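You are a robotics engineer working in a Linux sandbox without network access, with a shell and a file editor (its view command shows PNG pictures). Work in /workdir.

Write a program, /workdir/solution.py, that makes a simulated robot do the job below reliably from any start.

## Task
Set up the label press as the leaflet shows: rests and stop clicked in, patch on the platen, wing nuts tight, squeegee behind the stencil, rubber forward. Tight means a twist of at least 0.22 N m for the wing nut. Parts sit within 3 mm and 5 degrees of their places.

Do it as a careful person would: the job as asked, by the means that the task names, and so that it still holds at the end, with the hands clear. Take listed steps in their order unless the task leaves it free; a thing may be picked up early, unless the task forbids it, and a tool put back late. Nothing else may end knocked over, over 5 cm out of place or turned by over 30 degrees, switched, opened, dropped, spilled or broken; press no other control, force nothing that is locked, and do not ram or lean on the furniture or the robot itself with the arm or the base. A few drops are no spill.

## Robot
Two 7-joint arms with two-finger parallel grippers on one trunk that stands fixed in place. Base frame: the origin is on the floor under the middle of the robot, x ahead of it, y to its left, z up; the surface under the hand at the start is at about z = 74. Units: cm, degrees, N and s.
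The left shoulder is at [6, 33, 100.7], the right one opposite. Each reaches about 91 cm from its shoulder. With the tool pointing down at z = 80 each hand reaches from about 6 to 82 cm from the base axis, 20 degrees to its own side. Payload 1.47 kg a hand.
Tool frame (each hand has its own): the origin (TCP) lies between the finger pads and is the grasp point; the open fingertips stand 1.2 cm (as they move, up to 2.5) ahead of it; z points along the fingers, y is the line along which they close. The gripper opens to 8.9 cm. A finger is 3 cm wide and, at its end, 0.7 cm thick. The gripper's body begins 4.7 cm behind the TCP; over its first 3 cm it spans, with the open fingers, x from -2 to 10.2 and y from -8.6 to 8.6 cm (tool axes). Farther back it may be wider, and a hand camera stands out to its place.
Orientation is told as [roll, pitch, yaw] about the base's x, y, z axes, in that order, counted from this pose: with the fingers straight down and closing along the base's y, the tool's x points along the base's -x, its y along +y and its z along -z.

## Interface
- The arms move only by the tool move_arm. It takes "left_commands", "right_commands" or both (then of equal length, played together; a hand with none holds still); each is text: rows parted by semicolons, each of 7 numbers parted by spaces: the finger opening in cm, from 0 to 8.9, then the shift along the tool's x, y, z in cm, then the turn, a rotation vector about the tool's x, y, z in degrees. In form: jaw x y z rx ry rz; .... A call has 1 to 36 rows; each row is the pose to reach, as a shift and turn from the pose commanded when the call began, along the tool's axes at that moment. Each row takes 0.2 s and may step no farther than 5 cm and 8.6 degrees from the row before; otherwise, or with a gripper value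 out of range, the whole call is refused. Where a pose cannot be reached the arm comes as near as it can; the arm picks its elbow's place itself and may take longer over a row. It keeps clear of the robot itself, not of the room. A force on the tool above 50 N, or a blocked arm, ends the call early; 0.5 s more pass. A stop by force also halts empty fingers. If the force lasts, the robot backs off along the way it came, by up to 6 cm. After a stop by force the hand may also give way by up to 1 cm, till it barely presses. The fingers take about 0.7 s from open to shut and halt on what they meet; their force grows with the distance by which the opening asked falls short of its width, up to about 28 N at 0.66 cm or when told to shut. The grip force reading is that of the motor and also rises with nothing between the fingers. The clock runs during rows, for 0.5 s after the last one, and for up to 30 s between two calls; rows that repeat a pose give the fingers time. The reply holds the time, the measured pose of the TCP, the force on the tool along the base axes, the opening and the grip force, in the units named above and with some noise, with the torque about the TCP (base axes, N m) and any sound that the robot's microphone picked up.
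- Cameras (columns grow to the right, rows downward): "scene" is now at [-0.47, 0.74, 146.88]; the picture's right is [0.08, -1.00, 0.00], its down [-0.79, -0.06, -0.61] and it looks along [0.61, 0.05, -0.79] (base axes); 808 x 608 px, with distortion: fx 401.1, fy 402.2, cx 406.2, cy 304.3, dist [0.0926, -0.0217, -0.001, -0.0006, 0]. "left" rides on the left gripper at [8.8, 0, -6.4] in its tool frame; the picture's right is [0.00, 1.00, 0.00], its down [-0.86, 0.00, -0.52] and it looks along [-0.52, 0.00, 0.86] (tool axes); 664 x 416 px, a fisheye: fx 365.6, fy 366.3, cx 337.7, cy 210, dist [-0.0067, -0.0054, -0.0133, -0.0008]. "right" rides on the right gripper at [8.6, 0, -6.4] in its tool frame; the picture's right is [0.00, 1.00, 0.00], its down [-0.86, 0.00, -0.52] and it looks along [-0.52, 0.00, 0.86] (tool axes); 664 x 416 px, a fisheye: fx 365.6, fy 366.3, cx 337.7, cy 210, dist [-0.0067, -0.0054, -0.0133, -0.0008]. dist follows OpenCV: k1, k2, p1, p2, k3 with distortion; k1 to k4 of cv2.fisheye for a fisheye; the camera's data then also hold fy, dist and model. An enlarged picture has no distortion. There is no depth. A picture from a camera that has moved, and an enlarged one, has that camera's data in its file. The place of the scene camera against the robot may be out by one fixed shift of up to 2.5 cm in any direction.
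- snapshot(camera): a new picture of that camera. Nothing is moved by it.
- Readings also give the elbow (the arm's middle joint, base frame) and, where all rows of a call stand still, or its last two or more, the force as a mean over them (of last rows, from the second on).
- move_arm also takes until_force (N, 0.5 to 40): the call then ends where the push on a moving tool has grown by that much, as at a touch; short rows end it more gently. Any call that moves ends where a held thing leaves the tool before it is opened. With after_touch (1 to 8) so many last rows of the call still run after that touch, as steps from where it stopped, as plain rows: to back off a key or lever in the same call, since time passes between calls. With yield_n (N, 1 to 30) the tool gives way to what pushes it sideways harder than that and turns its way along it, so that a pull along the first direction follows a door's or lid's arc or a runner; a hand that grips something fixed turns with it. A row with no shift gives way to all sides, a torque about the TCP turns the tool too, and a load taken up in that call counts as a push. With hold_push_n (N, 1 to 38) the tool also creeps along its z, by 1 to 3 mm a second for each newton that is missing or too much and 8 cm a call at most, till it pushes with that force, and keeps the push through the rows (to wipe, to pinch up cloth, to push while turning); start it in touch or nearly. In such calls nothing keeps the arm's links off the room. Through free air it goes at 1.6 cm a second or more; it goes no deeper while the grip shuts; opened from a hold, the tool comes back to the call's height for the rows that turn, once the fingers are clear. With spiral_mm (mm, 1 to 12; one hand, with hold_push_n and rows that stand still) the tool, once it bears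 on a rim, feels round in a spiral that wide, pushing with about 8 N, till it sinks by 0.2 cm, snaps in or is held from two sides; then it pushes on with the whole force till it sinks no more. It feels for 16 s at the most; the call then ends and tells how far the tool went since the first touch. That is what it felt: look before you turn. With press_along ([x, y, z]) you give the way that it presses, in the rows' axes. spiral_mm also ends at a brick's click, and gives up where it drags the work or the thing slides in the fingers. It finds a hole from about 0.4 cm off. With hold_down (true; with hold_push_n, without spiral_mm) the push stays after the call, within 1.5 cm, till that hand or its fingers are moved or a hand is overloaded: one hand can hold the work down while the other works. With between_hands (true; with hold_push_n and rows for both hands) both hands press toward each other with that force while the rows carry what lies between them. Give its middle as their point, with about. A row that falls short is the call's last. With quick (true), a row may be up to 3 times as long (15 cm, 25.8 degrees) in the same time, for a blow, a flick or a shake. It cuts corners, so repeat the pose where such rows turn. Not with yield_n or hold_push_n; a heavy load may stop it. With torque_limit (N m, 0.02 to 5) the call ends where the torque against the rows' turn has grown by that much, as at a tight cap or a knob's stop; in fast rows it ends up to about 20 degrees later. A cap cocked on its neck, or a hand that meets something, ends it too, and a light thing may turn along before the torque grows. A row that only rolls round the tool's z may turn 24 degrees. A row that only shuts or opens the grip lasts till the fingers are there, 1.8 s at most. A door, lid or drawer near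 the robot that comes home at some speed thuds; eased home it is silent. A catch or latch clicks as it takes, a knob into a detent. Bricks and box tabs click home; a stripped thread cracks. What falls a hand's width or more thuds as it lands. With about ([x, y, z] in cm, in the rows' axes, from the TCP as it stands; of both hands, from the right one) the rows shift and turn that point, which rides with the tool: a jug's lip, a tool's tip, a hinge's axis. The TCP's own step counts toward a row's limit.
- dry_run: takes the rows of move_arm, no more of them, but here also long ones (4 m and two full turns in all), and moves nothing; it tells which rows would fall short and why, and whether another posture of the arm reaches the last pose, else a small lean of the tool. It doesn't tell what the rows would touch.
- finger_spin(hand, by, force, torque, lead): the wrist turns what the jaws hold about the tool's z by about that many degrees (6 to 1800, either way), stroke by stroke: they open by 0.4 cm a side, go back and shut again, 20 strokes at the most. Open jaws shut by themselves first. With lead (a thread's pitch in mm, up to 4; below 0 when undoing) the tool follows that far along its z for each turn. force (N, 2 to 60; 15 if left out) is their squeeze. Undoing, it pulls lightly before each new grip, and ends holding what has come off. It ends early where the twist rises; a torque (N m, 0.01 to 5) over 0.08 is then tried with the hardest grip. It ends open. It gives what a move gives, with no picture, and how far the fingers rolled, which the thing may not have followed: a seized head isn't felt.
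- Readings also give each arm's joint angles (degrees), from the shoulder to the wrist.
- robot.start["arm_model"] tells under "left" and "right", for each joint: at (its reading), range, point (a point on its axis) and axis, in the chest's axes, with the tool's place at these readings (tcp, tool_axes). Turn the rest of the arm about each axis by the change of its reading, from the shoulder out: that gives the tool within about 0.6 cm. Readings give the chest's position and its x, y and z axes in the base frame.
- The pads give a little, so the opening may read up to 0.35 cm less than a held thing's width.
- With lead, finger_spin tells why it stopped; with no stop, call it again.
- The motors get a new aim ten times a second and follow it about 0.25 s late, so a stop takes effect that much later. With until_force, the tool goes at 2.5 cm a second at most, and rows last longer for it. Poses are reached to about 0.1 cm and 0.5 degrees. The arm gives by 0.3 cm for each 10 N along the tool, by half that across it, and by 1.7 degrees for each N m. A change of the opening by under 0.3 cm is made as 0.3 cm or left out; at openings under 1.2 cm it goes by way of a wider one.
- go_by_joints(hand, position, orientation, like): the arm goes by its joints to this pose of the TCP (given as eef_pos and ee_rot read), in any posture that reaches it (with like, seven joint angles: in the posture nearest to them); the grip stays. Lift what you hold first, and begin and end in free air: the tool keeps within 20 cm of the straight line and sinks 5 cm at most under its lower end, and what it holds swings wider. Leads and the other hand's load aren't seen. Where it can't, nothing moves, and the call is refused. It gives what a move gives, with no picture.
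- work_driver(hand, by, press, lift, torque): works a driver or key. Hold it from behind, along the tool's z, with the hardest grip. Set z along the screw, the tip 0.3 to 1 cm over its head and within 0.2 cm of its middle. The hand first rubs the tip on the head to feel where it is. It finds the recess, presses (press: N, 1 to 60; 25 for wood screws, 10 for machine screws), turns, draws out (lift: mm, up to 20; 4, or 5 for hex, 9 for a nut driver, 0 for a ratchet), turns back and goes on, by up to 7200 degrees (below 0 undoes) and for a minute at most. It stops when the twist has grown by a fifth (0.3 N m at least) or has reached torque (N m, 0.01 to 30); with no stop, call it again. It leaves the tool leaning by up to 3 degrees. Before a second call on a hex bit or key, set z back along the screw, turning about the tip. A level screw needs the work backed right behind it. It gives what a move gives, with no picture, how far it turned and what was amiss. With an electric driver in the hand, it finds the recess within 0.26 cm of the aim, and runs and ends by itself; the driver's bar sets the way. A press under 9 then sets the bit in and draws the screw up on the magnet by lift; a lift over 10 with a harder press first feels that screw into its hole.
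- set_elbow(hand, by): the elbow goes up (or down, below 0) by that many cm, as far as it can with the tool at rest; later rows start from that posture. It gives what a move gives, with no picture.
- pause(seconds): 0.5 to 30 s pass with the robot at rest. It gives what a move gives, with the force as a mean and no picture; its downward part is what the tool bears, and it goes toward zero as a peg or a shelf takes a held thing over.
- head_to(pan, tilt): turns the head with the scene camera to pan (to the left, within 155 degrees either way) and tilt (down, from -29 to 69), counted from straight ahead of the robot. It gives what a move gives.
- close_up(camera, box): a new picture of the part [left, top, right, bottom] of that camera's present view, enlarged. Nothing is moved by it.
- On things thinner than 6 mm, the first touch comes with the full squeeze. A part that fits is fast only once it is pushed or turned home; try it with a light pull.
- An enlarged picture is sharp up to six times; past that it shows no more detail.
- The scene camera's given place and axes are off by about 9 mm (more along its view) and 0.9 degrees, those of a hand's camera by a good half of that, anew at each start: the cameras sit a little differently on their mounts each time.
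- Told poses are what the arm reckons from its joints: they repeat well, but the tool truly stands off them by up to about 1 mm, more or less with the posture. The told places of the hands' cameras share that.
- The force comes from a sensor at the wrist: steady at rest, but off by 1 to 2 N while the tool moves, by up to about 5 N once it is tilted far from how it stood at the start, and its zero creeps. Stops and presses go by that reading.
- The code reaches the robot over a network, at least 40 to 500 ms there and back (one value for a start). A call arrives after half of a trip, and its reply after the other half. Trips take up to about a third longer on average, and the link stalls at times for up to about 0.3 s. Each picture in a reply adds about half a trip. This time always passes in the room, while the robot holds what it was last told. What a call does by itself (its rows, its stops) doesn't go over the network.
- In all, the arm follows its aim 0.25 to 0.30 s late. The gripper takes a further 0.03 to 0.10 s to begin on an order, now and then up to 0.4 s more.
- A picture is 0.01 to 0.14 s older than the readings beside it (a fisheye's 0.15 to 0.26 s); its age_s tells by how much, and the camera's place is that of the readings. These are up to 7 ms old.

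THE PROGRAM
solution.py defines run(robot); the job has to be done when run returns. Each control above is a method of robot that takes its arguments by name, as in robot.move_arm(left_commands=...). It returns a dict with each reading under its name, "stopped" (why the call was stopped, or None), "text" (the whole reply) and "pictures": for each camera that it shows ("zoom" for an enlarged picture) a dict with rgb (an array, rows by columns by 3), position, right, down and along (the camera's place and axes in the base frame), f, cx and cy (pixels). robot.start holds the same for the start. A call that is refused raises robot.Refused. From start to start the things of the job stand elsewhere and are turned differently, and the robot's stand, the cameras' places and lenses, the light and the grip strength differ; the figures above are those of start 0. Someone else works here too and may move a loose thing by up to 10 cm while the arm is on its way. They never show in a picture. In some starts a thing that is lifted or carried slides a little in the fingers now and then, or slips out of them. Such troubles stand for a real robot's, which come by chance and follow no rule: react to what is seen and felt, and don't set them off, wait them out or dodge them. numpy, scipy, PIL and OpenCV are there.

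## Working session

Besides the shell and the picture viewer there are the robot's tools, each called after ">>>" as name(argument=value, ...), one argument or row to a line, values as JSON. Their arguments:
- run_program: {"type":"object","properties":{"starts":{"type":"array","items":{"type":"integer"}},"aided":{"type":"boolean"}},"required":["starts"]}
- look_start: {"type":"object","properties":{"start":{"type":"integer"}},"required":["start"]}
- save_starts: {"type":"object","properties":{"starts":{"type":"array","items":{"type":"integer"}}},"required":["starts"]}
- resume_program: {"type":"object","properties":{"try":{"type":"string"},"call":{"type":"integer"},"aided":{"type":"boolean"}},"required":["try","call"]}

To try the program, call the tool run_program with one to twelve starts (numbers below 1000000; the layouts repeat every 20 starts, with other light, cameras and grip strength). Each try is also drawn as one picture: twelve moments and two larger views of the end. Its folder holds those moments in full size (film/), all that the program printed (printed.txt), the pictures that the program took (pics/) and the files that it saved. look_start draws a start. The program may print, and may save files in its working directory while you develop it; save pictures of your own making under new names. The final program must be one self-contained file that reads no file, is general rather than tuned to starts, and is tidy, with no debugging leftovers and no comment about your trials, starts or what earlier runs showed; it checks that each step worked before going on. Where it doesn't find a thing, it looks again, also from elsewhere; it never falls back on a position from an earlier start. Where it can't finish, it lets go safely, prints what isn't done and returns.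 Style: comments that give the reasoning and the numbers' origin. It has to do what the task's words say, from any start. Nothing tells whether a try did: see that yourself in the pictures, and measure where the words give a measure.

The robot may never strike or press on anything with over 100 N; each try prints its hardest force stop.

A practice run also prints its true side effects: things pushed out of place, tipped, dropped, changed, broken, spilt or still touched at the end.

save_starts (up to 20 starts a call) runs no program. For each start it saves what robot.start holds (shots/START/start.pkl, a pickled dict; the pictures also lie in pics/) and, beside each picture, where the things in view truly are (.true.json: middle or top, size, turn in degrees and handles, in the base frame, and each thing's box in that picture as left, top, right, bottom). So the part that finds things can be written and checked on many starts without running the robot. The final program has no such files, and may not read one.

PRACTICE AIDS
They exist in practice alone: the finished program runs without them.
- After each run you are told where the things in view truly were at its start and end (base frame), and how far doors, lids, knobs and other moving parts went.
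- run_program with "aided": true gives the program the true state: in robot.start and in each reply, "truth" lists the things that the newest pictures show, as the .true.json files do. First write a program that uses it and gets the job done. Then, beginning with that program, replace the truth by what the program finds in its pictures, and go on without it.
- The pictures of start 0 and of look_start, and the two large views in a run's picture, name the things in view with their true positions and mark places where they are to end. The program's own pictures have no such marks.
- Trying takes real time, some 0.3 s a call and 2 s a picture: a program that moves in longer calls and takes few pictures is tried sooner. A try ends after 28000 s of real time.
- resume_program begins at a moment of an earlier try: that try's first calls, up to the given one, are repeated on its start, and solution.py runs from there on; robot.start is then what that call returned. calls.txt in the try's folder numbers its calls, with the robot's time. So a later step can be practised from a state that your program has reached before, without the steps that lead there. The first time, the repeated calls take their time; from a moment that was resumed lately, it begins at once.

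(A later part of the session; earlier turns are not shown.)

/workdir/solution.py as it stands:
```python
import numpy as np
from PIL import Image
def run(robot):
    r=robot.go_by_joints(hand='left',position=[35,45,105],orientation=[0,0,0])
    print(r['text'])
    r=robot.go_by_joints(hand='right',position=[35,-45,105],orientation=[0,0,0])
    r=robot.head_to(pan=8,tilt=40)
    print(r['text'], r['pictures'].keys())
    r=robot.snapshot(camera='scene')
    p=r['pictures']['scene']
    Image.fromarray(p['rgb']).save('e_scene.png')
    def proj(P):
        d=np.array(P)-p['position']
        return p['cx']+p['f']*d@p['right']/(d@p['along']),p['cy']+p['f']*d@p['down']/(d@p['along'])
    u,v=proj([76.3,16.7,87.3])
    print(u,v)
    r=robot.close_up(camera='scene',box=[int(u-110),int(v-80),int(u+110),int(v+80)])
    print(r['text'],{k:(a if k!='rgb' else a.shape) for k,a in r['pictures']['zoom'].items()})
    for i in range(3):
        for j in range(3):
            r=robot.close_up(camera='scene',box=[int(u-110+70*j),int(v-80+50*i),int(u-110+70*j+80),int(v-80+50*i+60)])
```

>>> save_starts(
  starts=[20,21,22,23,25,37,45,57,65,105,125,137,1005,1017,2003,2012],
)

```text
shots/20: start.pkl, pics/000_scene.true.json, pics/000_right.true.json, pics/000_left.true.json
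shots/21: start.pkl, pics/000_scene.true.json, pics/000_right.true.json, pics/000_left.true.json
shots/22: start.pkl, pics/000_scene.true.json, pics/000_right.true.json, pics/000_left.true.json
shots/23: start.pkl, pics/000_scene.true.json, pics/000_right.true.json, pics/000_left.true.json
shots/25: start.pkl, pics/000_scene.true.json, pics/000_right.true.json, pics/000_left.true.json
shots/37: start.pkl, pics/000_scene.true.json, pics/000_right.true.json, pics/000_left.true.json
shots/45: start.pkl, pics/000_scene.true.json, pics/000_right.true.json, pics/000_left.true.json
shots/57: start.pkl, pics/000_scene.true.json, pics/000_right.true.json, pics/000_left.true.json
shots/65: start.pkl, pics/000_scene.true.json, pics/000_right.true.json, pics/000_left.true.json
shots/105: start.pkl, pics/000_scene.true.json, pics/000_right.true.json, pics/000_left.true.json
shots/125: start.pkl, pics/000_scene.true.json, pics/000_right.true.json, pics/000_left.true.json
shots/137: start.pkl, pics/000_scene.true.json, pics/000_right.true.json, pics/000_left.true.json
shots/1005: start.pkl, pics/000_scene.true.json, pics/000_right.true.json, pics/000_left.true.json
shots/1017: start.pkl, pics/000_scene.true.json, pics/000_right.true.json, pics/000_left.true.json
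shots/2003: start.pkl, pics/000_scene.true.json, pics/000_right.true.json, pics/000_left.true.json
shots/2012: start.pkl, pics/000_scene.true.json, pics/000_right.true.json, pics/000_left.true.json
```

```bash
cd /workdir; python3 - <<'E'
import pickle,json
import numpy as np
for i in [0,20,1,21,2,22,3,23,2003,5,25,45,65,105,125,1005,17,37,57,137,1017,12,2012]:
    s=pickle.load(open(f'shots/{i}/start.pkl','rb'))
    p=s['pictures']['scene']; l=s['pictures']['left']
    t=json.load(open(f'/workdir/shots/{i}/pics/000_scene.true.json'))
    d={}
    for th in t['things']: d.setdefault(th['name'],[]).append((th['centre'],th.get('yaw'),th.get('tilt')))
    print(i,s.get('head pan, tilt'),p['position'],p['f'],p['rgb'].shape,l['f'],l['cx'],l['cy'],l['dist'],l['rgb'].shape,s['left_eef_pos'],d.get('wing nut'),d.get('blue hinge plate'))
E
python3 - <<'E'
from PIL import Image
W=Image.new('RGB',(3*664,4*416))
for j,i in enumerate([5,25,45,65,105,125,1005,17,37,57,137,1017]):
    im=Image.open(f'/workdir/shots/{i}/pics/000_right.png')
    W.paste(im,((j%3)*664,(j//3)*416))
W.save(f'/tmp/m0.png')
E
```

```text
0 [4.4, 52.5] [ -0.47   0.74 146.88] 401.1 (608, 808, 3) 365.6 337.7 210.0 [-0.0067 -0.0054 -0.0133 -0.0008] (416, 664, 3) [43.51, 15.81, 100.1] [([58.5, -8.3, 75.1], -117.0, 0), ([52.3, -9.1, 75.1], -124.0, 0)] [([69.1, 10.0, 79.3], None, None)]
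20 [3.3, 52.3] [ -0.43   0.57 146.91] 282.7 (608, 808, 3) 365.6 337.7 210.0 [-0.0067 -0.0054 -0.0133 -0.0008] (416, 664, 3) [36.24, 14.91, 110.1] [([58.5, -8.3, 75.1], -117.0, 0), ([52.3, -9.1, 75.1], -124.0, 0)] None
1 [9.1, 56.1] [ -1.11   1.46 146.29] 297.4 (608, 808, 3) 365.6 337.7 210.0 [-0.0067 -0.0054 -0.0133 -0.0008] (416, 664, 3) [37.46, 27.19, 108.79] [([55.9, -6.9, 74.9], 178.0, 90), ([51.7, -17.5, 75.1], -91.0, 0)] [([64.1, 15.0, 79.3], None, None)]
21 [12.0, 55.6] [ -1.11   1.94 146.38] 294.6 (608, 808, 3) 365.6 337.7 210.0 [-0.0067 -0.0054 -0.0133 -0.0008] (416, 664, 3) [34.69, 18.26, 110.1] [([55.9, -6.9, 74.9], 178.0, 90), ([51.7, -17.5, 75.1], -91.0, 0)] [([64.1, 15.0, 79.3], None, None)]
2 [9.9, 59.0] [ -1.6    1.5  145.84] 314.5 (608, 808, 3) 365.6 337.7 210.0 [-0.0067 -0.0054 -0.0133 -0.0008] (416, 664, 3) [43.2, 16.67, 104.7] [([45.3, -7.3, 75.1], -90.0, 0), ([51.0, -10.3, 74.9], -49.0, 90)] [([54.1, 10.0, 79.3], None, None)]
22 [15.2, 58.6] [ -1.71   2.31 145.89] 294.0 (608, 808, 3) 365.6 337.7 210.0 [-0.0067 -0.0054 -0.0133 -0.0008] (416, 664, 3) [43.75, 15.11, 100.62] [([45.3, -7.3, 75.1], -90.0, 0), ([51.0, -10.3, 74.9], -49.0, 90)] [([54.1, 10.0, 79.3], None, None)]
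3 [1.1, 56.2] [ -1.01   0.18 146.28] 398.5 (608, 808, 3) 365.6 337.7 210.0 [-0.0067 -0.0054 -0.0133 -0.0008] (416, 664, 3) [44.15, 13.96, 102.35] [([46.9, -13.4, 74.9], -155.0, 90), ([44.4, -22.3, 75.1], -81.0, 0)] [([59.1, 5.0, 79.3], None, None)]
23 [4.7, 55.7] [ -0.96   0.75 146.35] 361.7 (608, 808, 3) 365.6 337.7 210.0 [-0.0067 -0.0054 -0.0133 -0.0008] (416, 664, 3) [48.03, 12.75, 103.12] [([46.9, -13.4, 74.9], -155.0, 90), ([44.4, -22.3, 75.1], -81.0, 0)] [([59.1, 5.0, 79.3], None, None)]
2003 [4.8, 56.3] [ -1.07   0.77 146.25] 337.5 (608, 808, 3) 365.6 337.7 210.0 [-0.0067 -0.0054 -0.0133 -0.0008] (416, 664, 3) [43.01, 17.05, 107.82] [([46.9, -13.4, 74.9], -155.0, 90), ([44.4, -22.3, 75.1], -81.0, 0)] [([59.1, 5.0, 79.3], None, None)]
5 None [-124.68   83.44  227.59] 450.5 (608, 808, 3) 365.6 337.7 210.0 [-0.0067 -0.0054 -0.0133 -0.0008] (416, 664, 3) [44.3, 13.15, 105.64] [([48.7, -14.6, 74.9], -161.0, 90), ([45.4, -22.8, 75.1], -54.0, 0)] [([54.1, 5.0, 79.3], None, None)]
25 [1.6, 57.8] [ -1.27   0.25 146.02] 293.4 (608, 808, 3) 365.6 337.7 210.0 [-0.0067 -0.0054 -0.0133 -0.0008] (416, 664, 3) [43.53, 15.7, 103.43] [([48.7, -14.6, 74.9], -161.0, 90), ([45.4, -22.8, 75.1], -54.0, 0)] [([54.1, 5.0, 79.3], None, None)]
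45 None [-130.97   82.85  224.72] 451.6 (608, 808, 3) 365.6 337.7 210.0 [-0.0067 -0.0054 -0.0133 -0.0008] (416, 664, 3) [36.74, 13.6, 108.58] [([48.7, -14.6, 74.9], -161.0, 90), ([45.4, -22.8, 75.1], -54.0, 0)] [([54.1, 5.0, 79.3], None, None)]
65 [7.3, 57.9] [ -1.37   1.13 146.  ] 285.7 (608, 808, 3) 365.6 337.7 210.0 [-0.0067 -0.0054 -0.0133 -0.0008] (416, 664, 3) [43.41, 15.98, 104.04] [([48.7, -14.6, 74.9], -161.0, 90), ([45.4, -22.8, 75.1], -54.0, 0)] [([54.1, 5.0, 79.3], None, None)]
105 [-0.7, 58.3] [-1.3600e+00 -1.1000e-01  1.4595e+02] 327.1 (608, 808, 3) 365.6 337.7 210.0 [-0.0067 -0.0054 -0.0133 -0.0008] (416, 664, 3) [44.33, 13.24, 104.84] [([48.7, -14.6, 74.9], -161.0, 90), ([45.4, -22.8, 75.1], -54.0, 0)] [([54.1, 5.0, 79.3], None, None)]
125 [2.3, 57.3] [ -1.21   0.37 146.1 ] 381.5 (608, 808, 3) 365.6 337.7 210.0 [-0.0067 -0.0054 -0.0133 -0.0008] (416, 664, 3) [43.01, 17.09, 102.91] [([48.7, -14.6, 74.9], -161.0, 90), ([45.4, -22.8, 75.1], -54.0, 0)] [([54.1, 5.0, 79.3], None, None)]
1005 None [-153.28   74.76  215.26] 464.4 (608, 808, 3) 365.6 337.7 210.0 [-0.0067 -0.0054 -0.0133 -0.0008] (416, 664, 3) [35.41, 16.74, 109.89] [([48.7, -14.6, 74.9], -161.0, 90), ([45.4, -22.8, 75.1], -54.0, 0)] [([54.1, 5.0, 79.3], None, None)]
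17 [0.8, 56.5] [-1.0600e+00  1.3000e-01  1.4623e+02] 318.5 (608, 808, 3) 365.6 337.7 210.0 [-0.0067 -0.0054 -0.0133 -0.0008] (416, 664, 3) [38.08, 9.19, 108.2] [([48.9, -19.7, 75.1], -95.0, 0), ([54.1, -21.4, 74.9], -80.0, 90)] [([64.1, 0.0, 79.3], None, None)]
37 [-2.5, 55.3] [ -0.87  -0.4  146.42] 396.2 (608, 808, 3) 365.6 337.7 210.0 [-0.0067 -0.0054 -0.0133 -0.0008] (416, 664, 3) [38.3, 8.24, 109.62] [([48.9, -19.7, 75.1], -95.0, 0), ([54.1, -21.4, 74.9], -80.0, 90)] [([64.1, 0.0, 79.3], None, None)]
57 [-4.3, 55.5] [ -0.93  -0.69 146.39] 328.2 (608, 808, 3) 365.6 337.7 210.0 [-0.0067 -0.0054 -0.0133 -0.0008] (416, 664, 3) [38.65, 6.24, 109.78] [([48.9, -19.7, 75.1], -95.0, 0), ([54.1, -21.4, 74.9], -80.0, 90)] [([64.1, 0.0, 79.3], None, None)]
137 [1.9, 56.7] [ -1.1    0.3  146.19] 364.8 (608, 808, 3) 365.6 337.7 210.0 [-0.0067 -0.0054 -0.0133 -0.0008] (416, 664, 3) [44.58, 12.33, 101.06] [([48.9, -19.7, 75.1], -95.0, 0), ([54.1, -21.4, 74.9], -80.0, 90)] [([64.1, 0.0, 79.3], None, None)]
1017 [-4.3, 54.6] [ -0.78  -0.71 146.54] 310.5 (608, 808, 3) 365.6 337.7 210.0 [-0.0067 -0.0054 -0.0133 -0.0008] (416, 664, 3) [38.9, 4.95, 107.25] [([48.9, -19.7, 75.1], -95.0, 0), ([54.1, -21.4, 74.9], -80.0, 90)] [([64.1, 0.0, 79.3], None, None)]
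12 [-3.9, 57.8] [ -1.3   -0.6  146.01] 402.2 (608, 808, 3) 365.6 337.7 210.0 [-0.0067 -0.0054 -0.0133 -0.0008] (416, 664, 3) [46.23, -2.19, 104.19] [([42.1, -24.9, 74.9], 130.0, 90), ([44.4, -35.1, 75.1], -70.0, 0)] [([54.1, -5.0, 79.3], None, None)]
2012 [-3.3, 57.5] [ -1.24  -0.52 146.07] 401.7 (608, 808, 3) 365.6 337.7 210.0 [-0.0067 -0.0054 -0.0133 -0.0008] (416, 664, 3) [46.24, 1.23, 106.57] [([42.1, -24.9, 74.9], 130.0, 90), ([44.4, -35.1, 75.1], -70.0, 0)] [([54.1, -5.0, 79.3], None, None)]
```

View /tmp/m0.png

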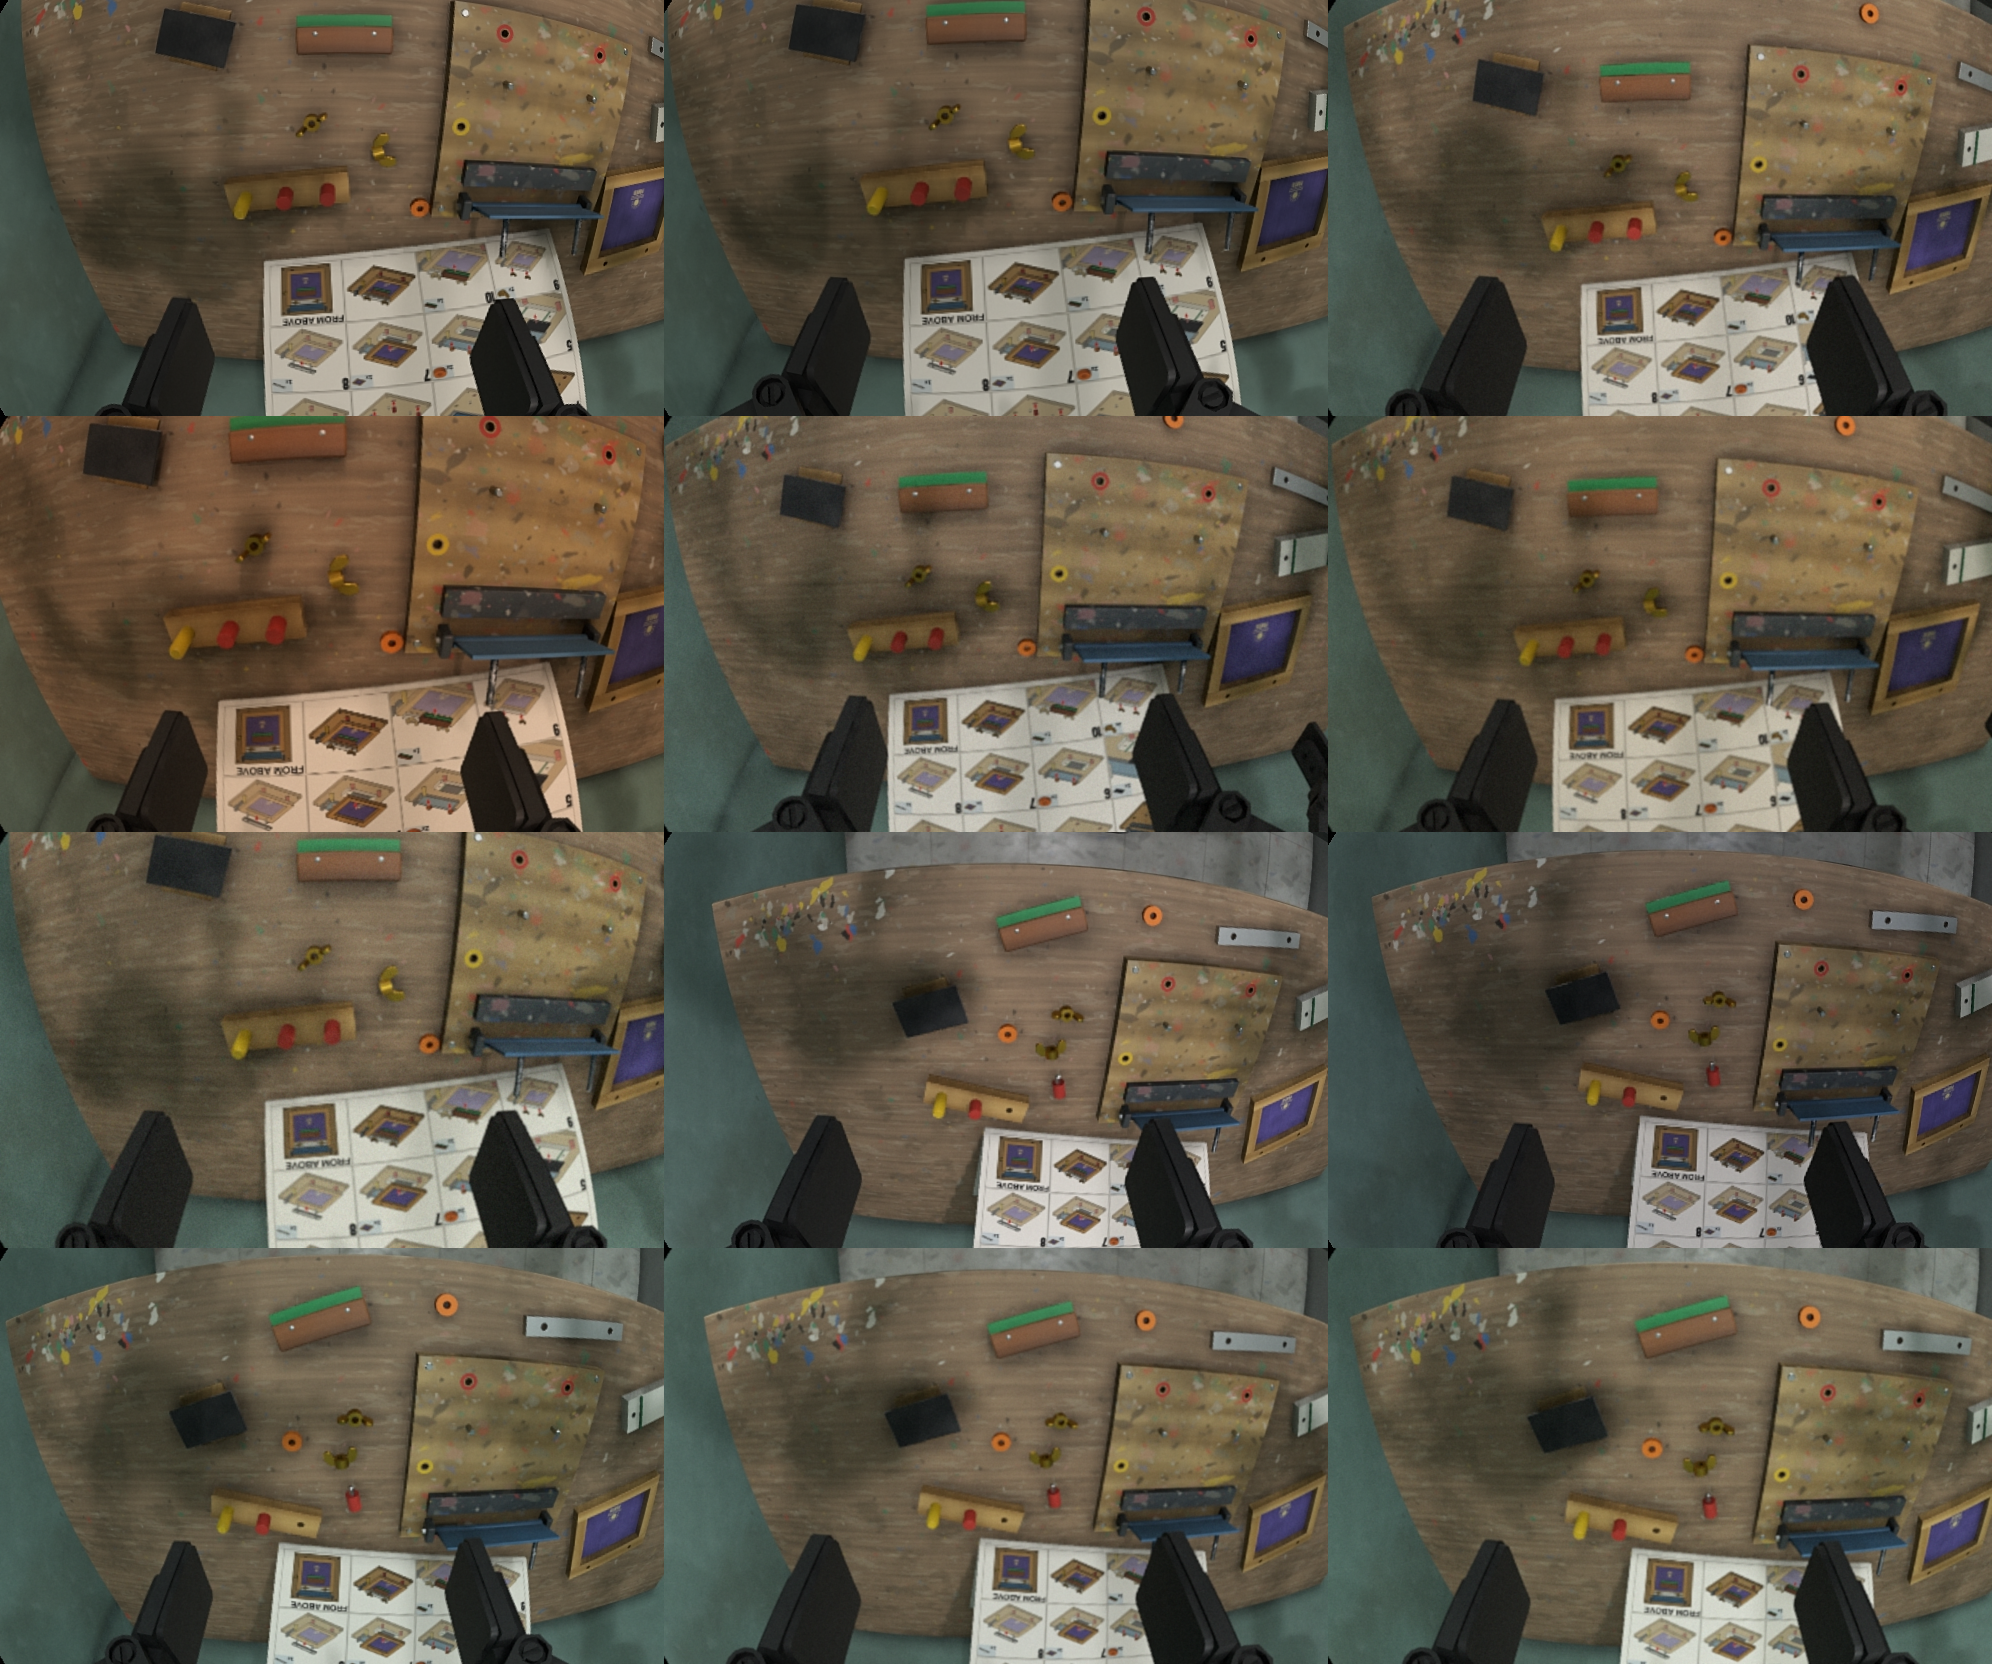

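```bash
mkdir -p /workdir/dev && cd /workdir && cat > dev/base0.py <<'E'
import numpy as np, cv2, pickle, time
from scipy.spatial.transform import Rotation as Rot
DOWN=np.diag([-1.,1.,-1.])
def rpy2R(rpy): return Rot.from_euler('xyz',rpy,degrees=True).as_matrix()@DOWN
def R2rpy(R): return Rot.from_matrix(R@DOWN).as_euler('xyz',degrees=True)
def rv(v): return Rot.from_rotvec(v,degrees=True).as_matrix()
class Arm:
    def __init__(s,robot,side):
        s.robot,s.side=robot,side; s.read(robot.start); s.p,s.R=s.mp.copy(),s.mR.copy(); s.jaw=8.9
    def read(s,r):
        s.r=r; s.mp=np.array(r[s.side+'_eef_pos'],float); s.mR=rpy2R(r[s.side+'_ee_rot']); s.F=np.array(r[s.side+'_contact_force']); s.gap=r[s.side+'_finger_gap']
        s.q=np.array(r[s.side+'_joint angles'])
        return r
    def rows(s,poses,jaws,**kw):
        txt=[]
        for (p,R),j in zip(poses,jaws):
            d=s.R.T@(p-s.p); w=Rot.from_matrix(s.R.T@R).as_rotvec(degrees=True)
            txt.append(' '.join('%.4f'%v for v in [j,*d,*w]))
        r=s.robot.move_arm(**{s.side+'_commands':'; '.join(txt)},**kw)
        s.read(r); s.jaw=jaws[-1]
        if r['stopped']: s.p,s.R=s.mp.copy(),s.mR.copy()
        else: s.p,s.R=poses[-1]
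        return r
    def go(s,p=None,R=None,jaw=None,step=3.,ang=7.,hold=0,**kw):
        p=s.p.copy() if p is None else np.array(p,float); R=s.R.copy() if R is None else R; jaw=s.jaw if jaw is None else jaw
        w=Rot.from_matrix(s.R.T@R).as_rotvec(degrees=True)
        n=max(1,int(np.ceil(max(np.linalg.norm(p-s.p)/step,np.linalg.norm(w)/ang))))
        poses=[(s.p+(p-s.p)*k/n,s.R@rv(w*k/n)) for k in range(1,n+1)]
        poses+=[poses[-1]]*hold
        for i in range(0,len(poses),36):
            c=poses[i:i+36]
            t=time.time()
            r=s.rows(c,[jaw]*len(c),**kw)
            if r['stopped']: break
        return r
    def show(s,tag=''):
        print(tag,s.side,'t',s.r['time_s'],'cmd',s.p.round(2),'meas',s.mp,R2rpy(s.mR).round(1),'F',s.F,'gap',s.gap,s.r[s.side+'_grasp_force'],'q',s.q,'stop',s.r['stopped'])
CAM_P=np.array([8.6,0,-6.4]); CAM_A=np.array([-.518,0,.855])
def view_pose(target,dist,yaw,pitch=0):
    R=rpy2R([0,pitch,yaw])
    return np.array(target)-R@(CAM_P+dist*CAM_A),R
def proj(p,P):
    d=np.atleast_2d(P)-p['position']; x=d@p['right']; y=d@p['down']; z=d@p['along']
    if p.get('model')=='fisheye':
        r=np.hypot(x,y)+1e-12; th=np.arctan2(r,z); k=p['dist']
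        td=th*(1+k[0]*th**2+k[1]*th**4+k[2]*th**6+k[3]*th**8)
        return np.c_[p['cx']+p['f']*td*x/r,p['cy']+p['fy']*td*y/r]
    return np.c_[p['cx']+p['f']*x/z,p['cy']+p['f']*y/z]
def zoom(robot,side,pic,P,half):
    u,v=proj(pic,P)[0]
    box=[int(max(0,u-half*1.6)),int(max(0,v-half)),int(min(664,u+half*1.6)),int(min(416,v+half))]
    r=robot.close_up(camera=side,box=box)
    return r
E
cat > dev/e1.py <<'E'
def run(robot):
    L=Arm(robot,'left'); Rr=Arm(robot,'right')
    t=time.time()
    r=L.go([35,40,105]); print(time.time()-t, r['pictures'].keys(), r.keys()); L.show()
    T={}
    for th in robot.start['truth']: T.setdefault(th['name'],[]).append(th)
    def shot(A,P,dist,yaw,pitch,half):
        p,R=view_pose(P,dist,yaw,pitch)
        A.go([A.p[0],A.p[1],max(A.p[2],92)])
        A.go([p[0],p[1],max(p[2],92)],R)
        t=time.time()
        r=A.go(p,R,hold=2); A.show(); print(time.time()-t)
        pic=r['pictures'].get(A.side) or robot.snapshot(camera=A.side)['pictures'][A.side]
        t=time.time()
        r=zoom(robot,A.side,pic,P,half); print(time.time()-t,box if 0 else '', r['text'],{k:(a if k!='rgb' else a.shape) for k,a in r['pictures']['zoom'].items()})
    shot(Rr,[51,-10.3,74.9],22,0,20,50)
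    shot(Rr,[45.3,-7.3,75.1],22,0,0,50)
    shot(Rr,[59.6,-14.8,76],24,0,0,90)
    shot(Rr,[47.2,-31.2,75.8],24,0,0,90)
    shot(Rr,[44,10,75.5],34,0,20,170)
    shot(Rr,[54,10,78],26,60,-10,150)
E
cat dev/base0.py dev/e1.py > solution.py
```

```text
(no output)
```

>>> run_program(
  starts=[2],
  aided=true,
)

```text
start 2: the program ran to its end; ended at 35 s after 31 calls; force stops 0; side effects: none; picture: runs/005_start2/film.png
truly, at the start (base frame, cm): white platen middle [32.8, 36.1, 75.1], turned -97.0 degrees; black patch middle [47.2, -31.2, 75.8], turned -69.0 degrees; orange spacer middle [25.3, 20.9, 74.4], turned -82.0 degrees; orange spacer middle [28.6, -22.2, 74.4], turned 22.0 degrees; violet label screen middle [49.9, 42.0, 74.9], turned 177.0 degrees; clamp bar middle [23.7, 46.4, 74.5], turned -92.0 degrees; label squeegee middle [33.2, -11.3, 74.8], turned -81.0 degrees; red screen rest middle [60.2, -9.8, 76.6], turned -97.0 degrees; red screen rest middle [59.6, -14.8, 76.6], turned -97.0 degrees; yellow side stop middle [59.0, -19.8, 77.4], turned -97.0 degrees; wing nut middle [45.3, -7.3, 75.1], turned -90.0 degrees; wing nut middle [51.0, -10.3, 74.9], turned -49.0 degrees; blue hinge plate middle [54.1, 10.0, 79.3], turned to 70.0 degrees (shut 0.0, open 70.0); patch rest middle [47.2, -31.2, 74.8], turned -69.0 degrees; stop holder middle [59.6, -14.8, 75.0], turned -97.0 degrees; press leaflet middle [76.3, 16.7, 87.3], turned -87.0 degrees
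truly, at the end (base frame, cm): white platen middle [32.8, 36.1, 75.1], turned -97.0 degrees; black patch middle [47.2, -31.2, 75.8], turned -69.0 degrees; orange spacer middle [25.3, 20.9, 74.4], turned -82.0 degrees; orange spacer middle [28.6, -22.2, 74.4], turned 22.0 degrees; violet label screen middle [49.9, 42.0, 74.9], turned 177.0 degrees; clamp bar middle [23.7, 46.4, 74.5], turned -92.0 degrees; label squeegee middle [33.2, -11.3, 74.8], turned -81.0 degrees; red screen rest middle [60.2, -9.8, 76.6], turned -97.0 degrees; red screen rest middle [59.6, -14.8, 76.6], turned -97.0 degrees; yellow side stop middle [59.0, -19.8, 77.4], turned -97.0 degrees; wing nut middle [45.3, -7.3, 75.1], turned -90.0 degrees; wing nut middle [51.0, -10.3, 74.9], turned -49.0 degrees; blue hinge plate middle [54.1, 10.0, 79.3], turned to 70.0 degrees (shut 0.0, open 70.0); stop holder middle [59.6, -14.8, 75.0], turned -97.0 degrees; press leaflet middle [76.3, 16.7, 87.3], turned -87.0 degrees; patch rest middle [47.2, -31.2, 74.8], turned -69.0 degrees
truly, parts that move: blue hinge plate turns from 0 (shut) to 70 (open) degrees: 70 at the start, 70 to 70 on the way, 70 at the end
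 F [-0.1  0.1  0.3] gap 8.88 0.1 q [  87.3    4.6  -52.6  129.9    4.9   47.5 -148.4] stop None
1.832172155380249
1.225395917892456  4.05 times; it has an f, cx and cy of its own {'position': array([33.91, -7.28, 93.92]), 'right': array([ 1.8e-03,  1.0e+00, -3.0e-04]), 'down': array([ 0.8554, -0.0013,  0.518 ]), 'along': array([ 0.518 , -0.0012, -0.8554]), 'f': 1481.8, 'cx': 334.8, 'cy': 336.1, 'age_s': 0.177, 'rgb': (664, 664, 3)}
 right t 17.0 cmd [ 55.77 -14.8   90.12] meas [ 55.7  -14.82  90.14] [ 0.   0.  -0.1] F [0.1 0.2 0.5] gap 8.88 0.0 q [  66.5   22.9  -52.   108.5   21.    58.7 -174.4] stop None
1.5154128074645996
1.4540410041809082  2.13 times; it has an f, cx and cy of its own {'position': array([ 47.11, -14.86,  96.58]), 'right': array([ 1.8e-03,  1.0e+00, -6.0e-04]), 'down': array([ 0.8554, -0.0012,  0.5181]), 'along': array([ 0.5181, -0.0015, -0.8554]), 'f': 780.2, 'cx': 328.5, 'cy': 331.8, 'age_s': 0.192, 'rgb': (664, 664, 3)}
 right t 21.9 cmd [ 43.37 -31.2   89.92] meas [ 43.3  -31.22  89.96] [ 0.   0.  -0.1] F [-0.1  0.   0.1] gap 8.88 0.1 q [  59.8  -23.1  -54.9  141.8  -23.3   54.4 -158.6] stop None
1.6901729106903076
1.1946308612823486  2.13 times; it has an f, cx and cy of its own {'position': array([ 34.71, -31.25,  96.4 ]), 'right': array([ 1.7e-03,  1.0e+00, -5.0e-04]), 'down': array([ 0.8554, -0.0013,  0.518 ]), 'along': array([ 0.518 , -0.0014, -0.8554]), 'f': 780.2, 'cx': 328.5, 'cy': 331.8, 'age_s': 0.187, 'rgb': (664, 664, 3)}
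 right t 28.2 cmd [43.29 10.   99.89] meas [43.21  9.99 99.89] [ 0.1 19.8 -0.1] F [0.7 0.3 0.8] gap 8.88 0.0 q [  66.2   37.7  -38.4   64.7   33.   101.3 -147.6] stop None
1.3616726398468018
1.2785487174987793  0.86 times; it has an f, cx and cy of its own {'position': array([ 37.33,   9.93, 108.85]), 'right': array([0.0016, 1.    , 0.0013]), 'down': array([ 0.9802, -0.0019,  0.198 ]), 'along': array([ 0.198 ,  0.001 , -0.9802]), 'f': 316.0, 'cx': 331.3, 'cy': 333.4, 'age_s': 0.185, 'rgb': (664, 664, 3)}
 right t 34.4 cmd [50.23  3.47 92.74] meas [50.14  3.6  92.71] [ 0.3 -9.9 60. ] F [0.2 0.5 0.5] gap 8.88 0.1 q [ -21.8   38.    73.3  104.7  -40.    58.3 -175.5] stop None
1.3799655437469482
1.2772724628448486  1.08 times; it has an f, cx and cy of its own {'position': array([45.4 , -4.81, 97.57]), 'right': array([-0.8667,  0.4988,  0.0036]), 'down': array([0.3778, 0.6517, 0.6577]), 'along': array([ 0.3257,  0.5714, -0.7533]), 'f': 394.9, 'cx': 337.3, 'cy': 331.8, 'age_s': 0.169, 'rgb': (664, 664, 3)}
```

```bash
cd /workdir/runs/005_start2; cat printed.txt | head -20; ls pics | grep png; python3 - <<'E'
from PIL import Image
import glob
fs=sorted(glob.glob('pics/*zoom.png'))
W=Image.new('RGB',(3*664,2*664))
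for j,f in enumerate(fs): W.paste(Image.open(f),((j%3)*664,(j//3)*664))
W.save('/tmp/m0.png')
E
```

```text
3.1401944160461426 dict_keys([]) dict_keys(['stopped', 'text', 'time_s', 'left_eef_pos', 'left_ee_rot', 'left_contact_force', 'left_wrist_torque', 'left_finger_gap', 'left_grasp_force', 'left_joint angles', 'left_elbow', 'right_eef_pos', 'right_ee_rot', 'right_contact_force', 'right_wrist_torque', 'right_finger_gap', 'right_grasp_force', 'right_joint angles', 'right_elbow', "left joints allow a turn about the tool's z of", 'chest position', 'chest axes', 'head pan, tilt', 'truth', 'pictures'])
 left t 2.5 cmd [ 35.  40. 105.] meas [ 34.98  40.   104.96] [0.  0.  0.1] F [0.  0.  0.2] gap 8.88 0.0 q [  36.   -46.   -33.8  133.8  -23.6   87.2 -167.6] stop None
 right t 7.4 cmd [ 52.62 -10.3   87.52] meas [ 52.56 -10.26  87.52] [-0.  20.1  0.3] F [0.4 0.1 0.6] gap 8.88 0.1 q [  56.9   37.7  -45.4   89.6   30.4   85.  -175.6] stop None
2.725705862045288
1.2331726551055908  4.06 times; it has an f, cx and cy of its own {'position': array([ 46.68, -10.35,  96.54]), 'right': array([-5.6e-03,  1.0e+00, -2.0e-04]), 'down': array([0.9811, 0.0055, 0.1933]), 'along': array([ 1.933e-01,  8.000e-04, -9.811e-01]), 'f': 1483.3, 'cx': 330.5, 'cy': 331.8, 'age_s': 0.186, 'rgb': (664, 664, 3)}
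 right t 12.2 cmd [42.5  -7.3  87.51] meas [42.51 -7.25 87.48] [ 0.   0.  -0.1] F [-0.1  0.1  0.3] gap 8.88 0.1 q [  87.3    4.6  -52.6  129.9    4.9   47.5 -148.4] stop None
1.832172155380249
1.225395917892456  4.05 times; it has an f, cx and cy of its own {'position': array([33.91, -7.28, 93.92]), 'right': array([ 1.8e-03,  1.0e+00, -3.0e-04]), 'down': array([ 0.8554, -0.0013,  0.518 ]), 'along': array([ 0.518 , -0.0012, -0.8554]), 'f': 1481.8, 'cx': 334.8, 'cy': 336.1, 'age_s': 0.177, 'rgb': (664, 664, 3)}
 right t 17.0 cmd [ 55.77 -14.8   90.12] meas [ 55.7  -14.82  90.14] [ 0.   0.  -0.1] F [0.1 0.2 0.5] gap 8.88 0.0 q [  66.5   22.9  -52.   108.5   21.    58.7 -174.4] stop None
1.5154128074645996
1.4540410041809082  2.13 times; it has an f, cx and cy of its own {'position': array([ 47.11, -14.86,  96.58]), 'right': array([ 1.8e-03,  1.0e+00, -6.0e-04]), 'down': array([ 0.8554, -0.0012,  0.5181]), 'along': array([ 0.5181, -0.0015, -0.8554]), 'f': 780.2, 'cx': 328.5, 'cy': 331.8, 'age_s': 0.192, 'rgb': (664, 664, 3)}
 right t 21.9 cmd [ 43.37 -31.2   89.92] meas [ 43.3  -31.22  89.96] [ 0.   0.  -0.1] F [-0.1  0.   0.1] gap 8.88 0.1 q [  59.8  -23.1  -54.9  141.8  -23.3   54.4 -158.6] stop None
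1.6901729106903076
1.1946308612823486  2.13 times; it has an f, cx and cy of its own {'position': array([ 34.71, -31.25,  96.4 ]), 'right': array([ 1.7e-03,  1.0e+00, -5.0e-04]), 'down': array([ 0.8554, -0.0013,  0.518 ]), 'along': array([ 0.518 , -0.0014, -0.8554]), 'f': 780.2, 'cx': 328.5, 'cy': 331.8, 'age_s': 0.187, 'rgb': (664, 664, 3)}
 right t 28.2 cmd [43.29 10.   99.89] meas [43.21  9.99 99.89] [ 0.1 19.8 -0.1] F [0.7 0.3 0.8] gap 8.88 0.0 q [  66.2   37.7  -38.4   64.7   33.   101.3 -147.6] stop None
1.3616726398468018
1.2785487174987793  0.86 times; it has an f, cx and cy of its own {'position': array([ 37.33,   9.93, 108.85]), 'right': array([0.0016, 1.    , 0.0013]), 'down': array([ 0.9802, -0.0019,  0.198 ]), 'along': array([ 0.198 ,  0.001 , -0.9802]), 'f': 316.0, 'cx': 331.3, 'cy': 333.4, 'age_s': 0.185, 'rgb': (664, 664, 3)}
 right t 34.4 cmd [50.23  3.47 92.74] meas [50.14  3.6  92.71] [ 0.3 -9.9 60. ] F [0.2 0.5 0.5] gap 8.88 0.1 q [ -21.8   38.    73.3  104.7  -40.    58.3 -175.5] stop None
1.3799655437469482
1.2772724628448486  1.08 times; it has an f, cx and cy of its own {'position': array([45.4 , -4.81, 97.57]), 'right': array([-0.8667,  0.4988,  0.0036]), 'down': array([0.3778, 0.6517, 0.6577]), 'along': array([ 0.3257,  0.5714, -0.7533]), 'f': 394.9, 'cx': 337.3, 'cy': 331.8, 'age_s': 0.169, 'rgb': (664, 664, 3)}
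000_left.png
000_right.png
000_scene.png
006_right.png
007_zoom.png
012_right.png
013_zoom.png
017_right.png
019_zoom.png
023_right.png
024_zoom.png
030_right.png
031_zoom.png
036_right.png
037_zoom.png
```

View /tmp/m0.png

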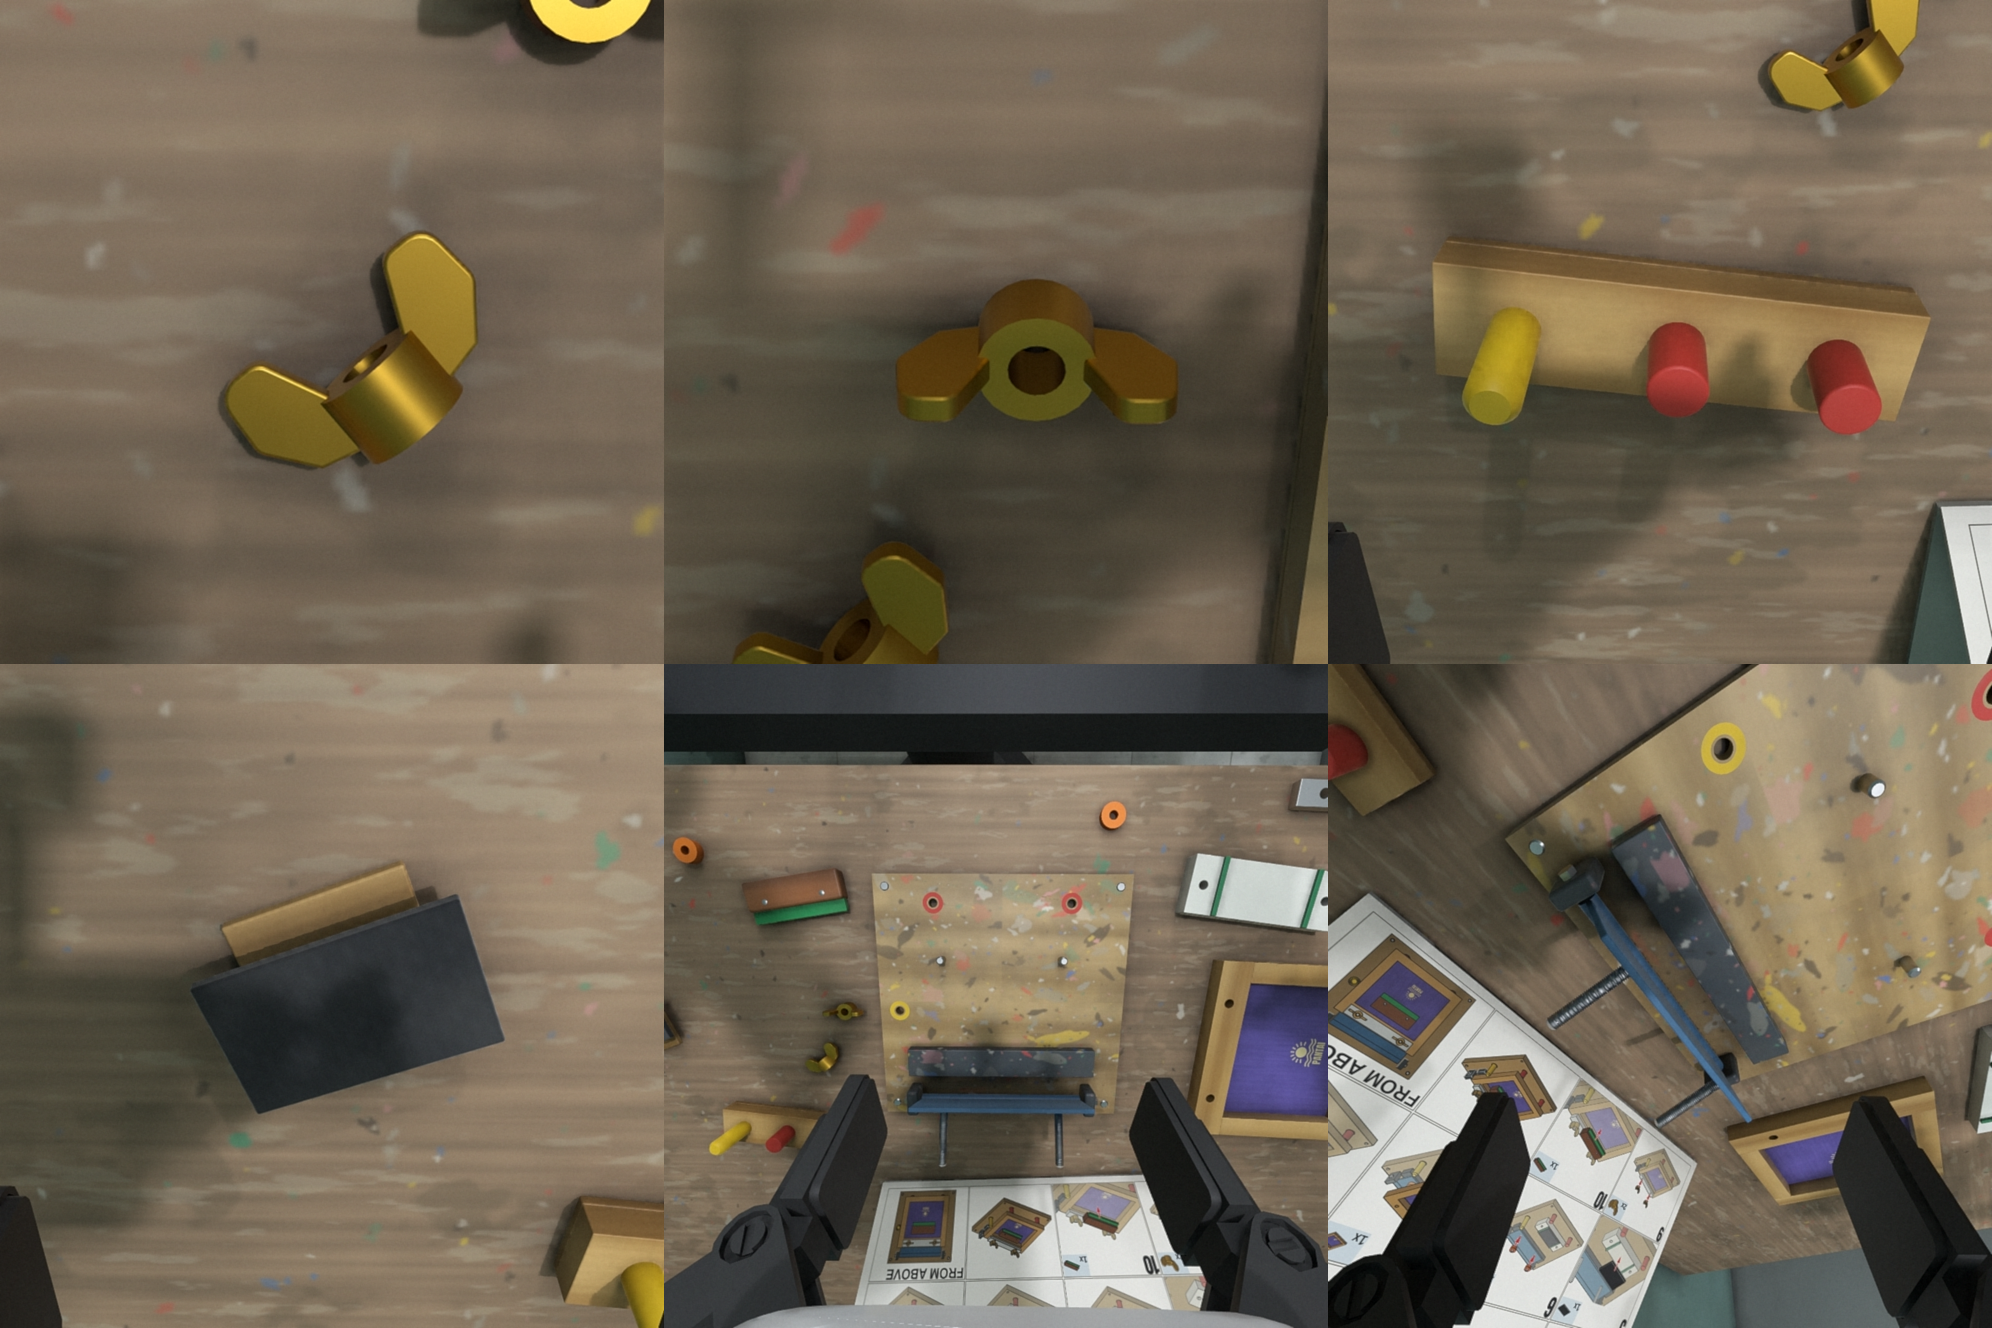

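```bash
cd /workdir && cat >> dev/base0.py <<'E'

SH={'left':np.array([6,33.]),'right':np.array([6,-33.])}; SG={'left':-1,'right':1}
def Rz(a): return rv([0,0,a])
def split(R):
    z=R[:,2]; ax=np.cross([0,0,-1.],z); s=np.linalg.norm(ax); t=ax/s*np.degrees(np.arctan2(s,-z[2])) if s>1e-9 else np.zeros(3)
    Y=rv(-t)@R@DOWN
    return t,np.degrees(np.arctan2(Y[1,0],Y[0,0]))
def azim(side,p): d=np.array(p[:2])-SH[side]; return np.degrees(np.arctan2(d[1],d[0]))
def twist_of(A,p,R): return (SG[A.side]*(azim(A.side,p)-split(R)[1]))%360
def yaw_of(A,p,tw): return azim(A.side,p)-SG[A.side]*tw
def glide(A,p,R,jaw=None,step=4.,ang=8.,hold=0,tw1=None,**kw):
    p=np.array(p,float); jaw=A.jaw if jaw is None else jaw
    t0,y0=split(A.R); t1,y1=split(R)
    w0=twist_of(A,A.p,A.R); w0+=360*round((A.q[6]+180-w0)/360); w1=twist_of(A,p,R) if tw1 is None else tw1
    y0=yaw_of(A,A.p,w0); y1=yaw_of(A,p,w1)
    n=max(1,int(np.ceil(max(np.linalg.norm(p-A.p)/step,(abs(y1-y0)+np.linalg.norm(t1-t0))/ang))))
    poses=[(A.p+(p-A.p)*k/n,rv(t0+(t1-t0)*k/n)@Rz(y0+(y1-y0)*k/n)@DOWN) for k in range(1,n+1)]
    poses+=[poses[-1]]*hold
    for i in range(0,len(poses),20):
        c=poses[i:i+20]; r=A.rows(c,[jaw]*len(c),**kw)
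        if r['stopped']: break
    return r
def travel(A,p,R,z=92,hold=1,**kw):
    if A.p[2]<z-.1: A.go([A.p[0],A.p[1],z],step=4)
    r=glide(A,[p[0],p[1],max(z,p[2])],R,hold=hold if p[2]>=z else 0,**kw)
    if p[2]<z: r=A.go(p,R,hold=hold,step=4)
    return r
def view_tw(A,P,dist,tw,pitch):
    return view_pose(P,dist,yaw_of(A,P,tw),pitch)
LOG=[]
def keep(A,pic,tag):
    LOG.append(dict(side=A.side,tag=tag,pic=pic,p=A.mp.copy(),rpy=np.array(A.r[A.side+'_ee_rot']),q=A.q.copy(),gap=A.gap))
def shoot(A,tag,half=None,uv=(337.7,210)):
    if half is None: r=A.robot.snapshot(camera=A.side); pic=r['pictures'][A.side]
    else:
        u,v=uv; r=A.robot.close_up(camera=A.side,box=[int(max(0,u-half)),int(max(0,v-half)),int(min(664,u+half)),int(min(416,v+half))]); pic=r['pictures']['zoom']
    if A.side+'_eef_pos' in r: A.read(r)
    keep(A,pic,tag); return r
def dump(name='log.pkl'): pickle.dump(LOG,open(name,'wb'))
E
cat > dev/e1.py <<'E'
def run(robot):
    L=Arm(robot,'left'); Rr=Arm(robot,'right')
    r=L.go([30,45,105]); print(r["left joints allow a turn about the tool's z of"])
    r=robot.dry_run(right_commands='8.9 -20 0 20 0 0 0; 8.9 -40 0 20 0 0 0;8.9 -10 0 20 0 0 0;8.9 -10 0 20 0 0 -90; 8.9 -10 0 20 0 0 90'); print({k:v for k,v in r.items() if k!='truth'})
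    P=[40,10,75.6]
    for A in (Rr,L):
        for tw,pitch,dist in [(20,20,26),(20,0,26),(70,25,22),(120,5,28),(170,25,26),(220,10,24),(270,30,28),(320,10,26)]:
            p,R=view_tw(A,P,dist,tw,pitch)
            travel(A,p,R); A.show(str(tw))
            r=shoot(A,'press',190)
            if tw==20: print(r.keys(),r['text'])
        if A is Rr: travel(A,[30,-40,105],rpy2R([0,0,-40]))
    dump()
    r=shoot(L,'off',40,(100,100)); print(r['text'],{k:v for k,v in r['pictures']['zoom'].items() if k!='rgb'})
    r=shoot(L,'off',40,(600,370)); print(r['text'],{k:v for k,v in r['pictures']['zoom'].items() if k!='rgb'})
    r=shoot(L,'off',400); print(r['text'],{k:v for k,v in r['pictures']['zoom'].items() if k!='rgb'})
    r=shoot(L,'off',15); print(r['text'],{k:v for k,v in r['pictures']['zoom'].items() if k!='rgb'})
    r=shoot(L,'snap'); print(r['text'],{k:v for k,v in r['pictures']['left'].items() if k!='rgb'})
    dump()
E
cat dev/base0.py dev/e1.py > solution.py
```

```text
(no output)
```

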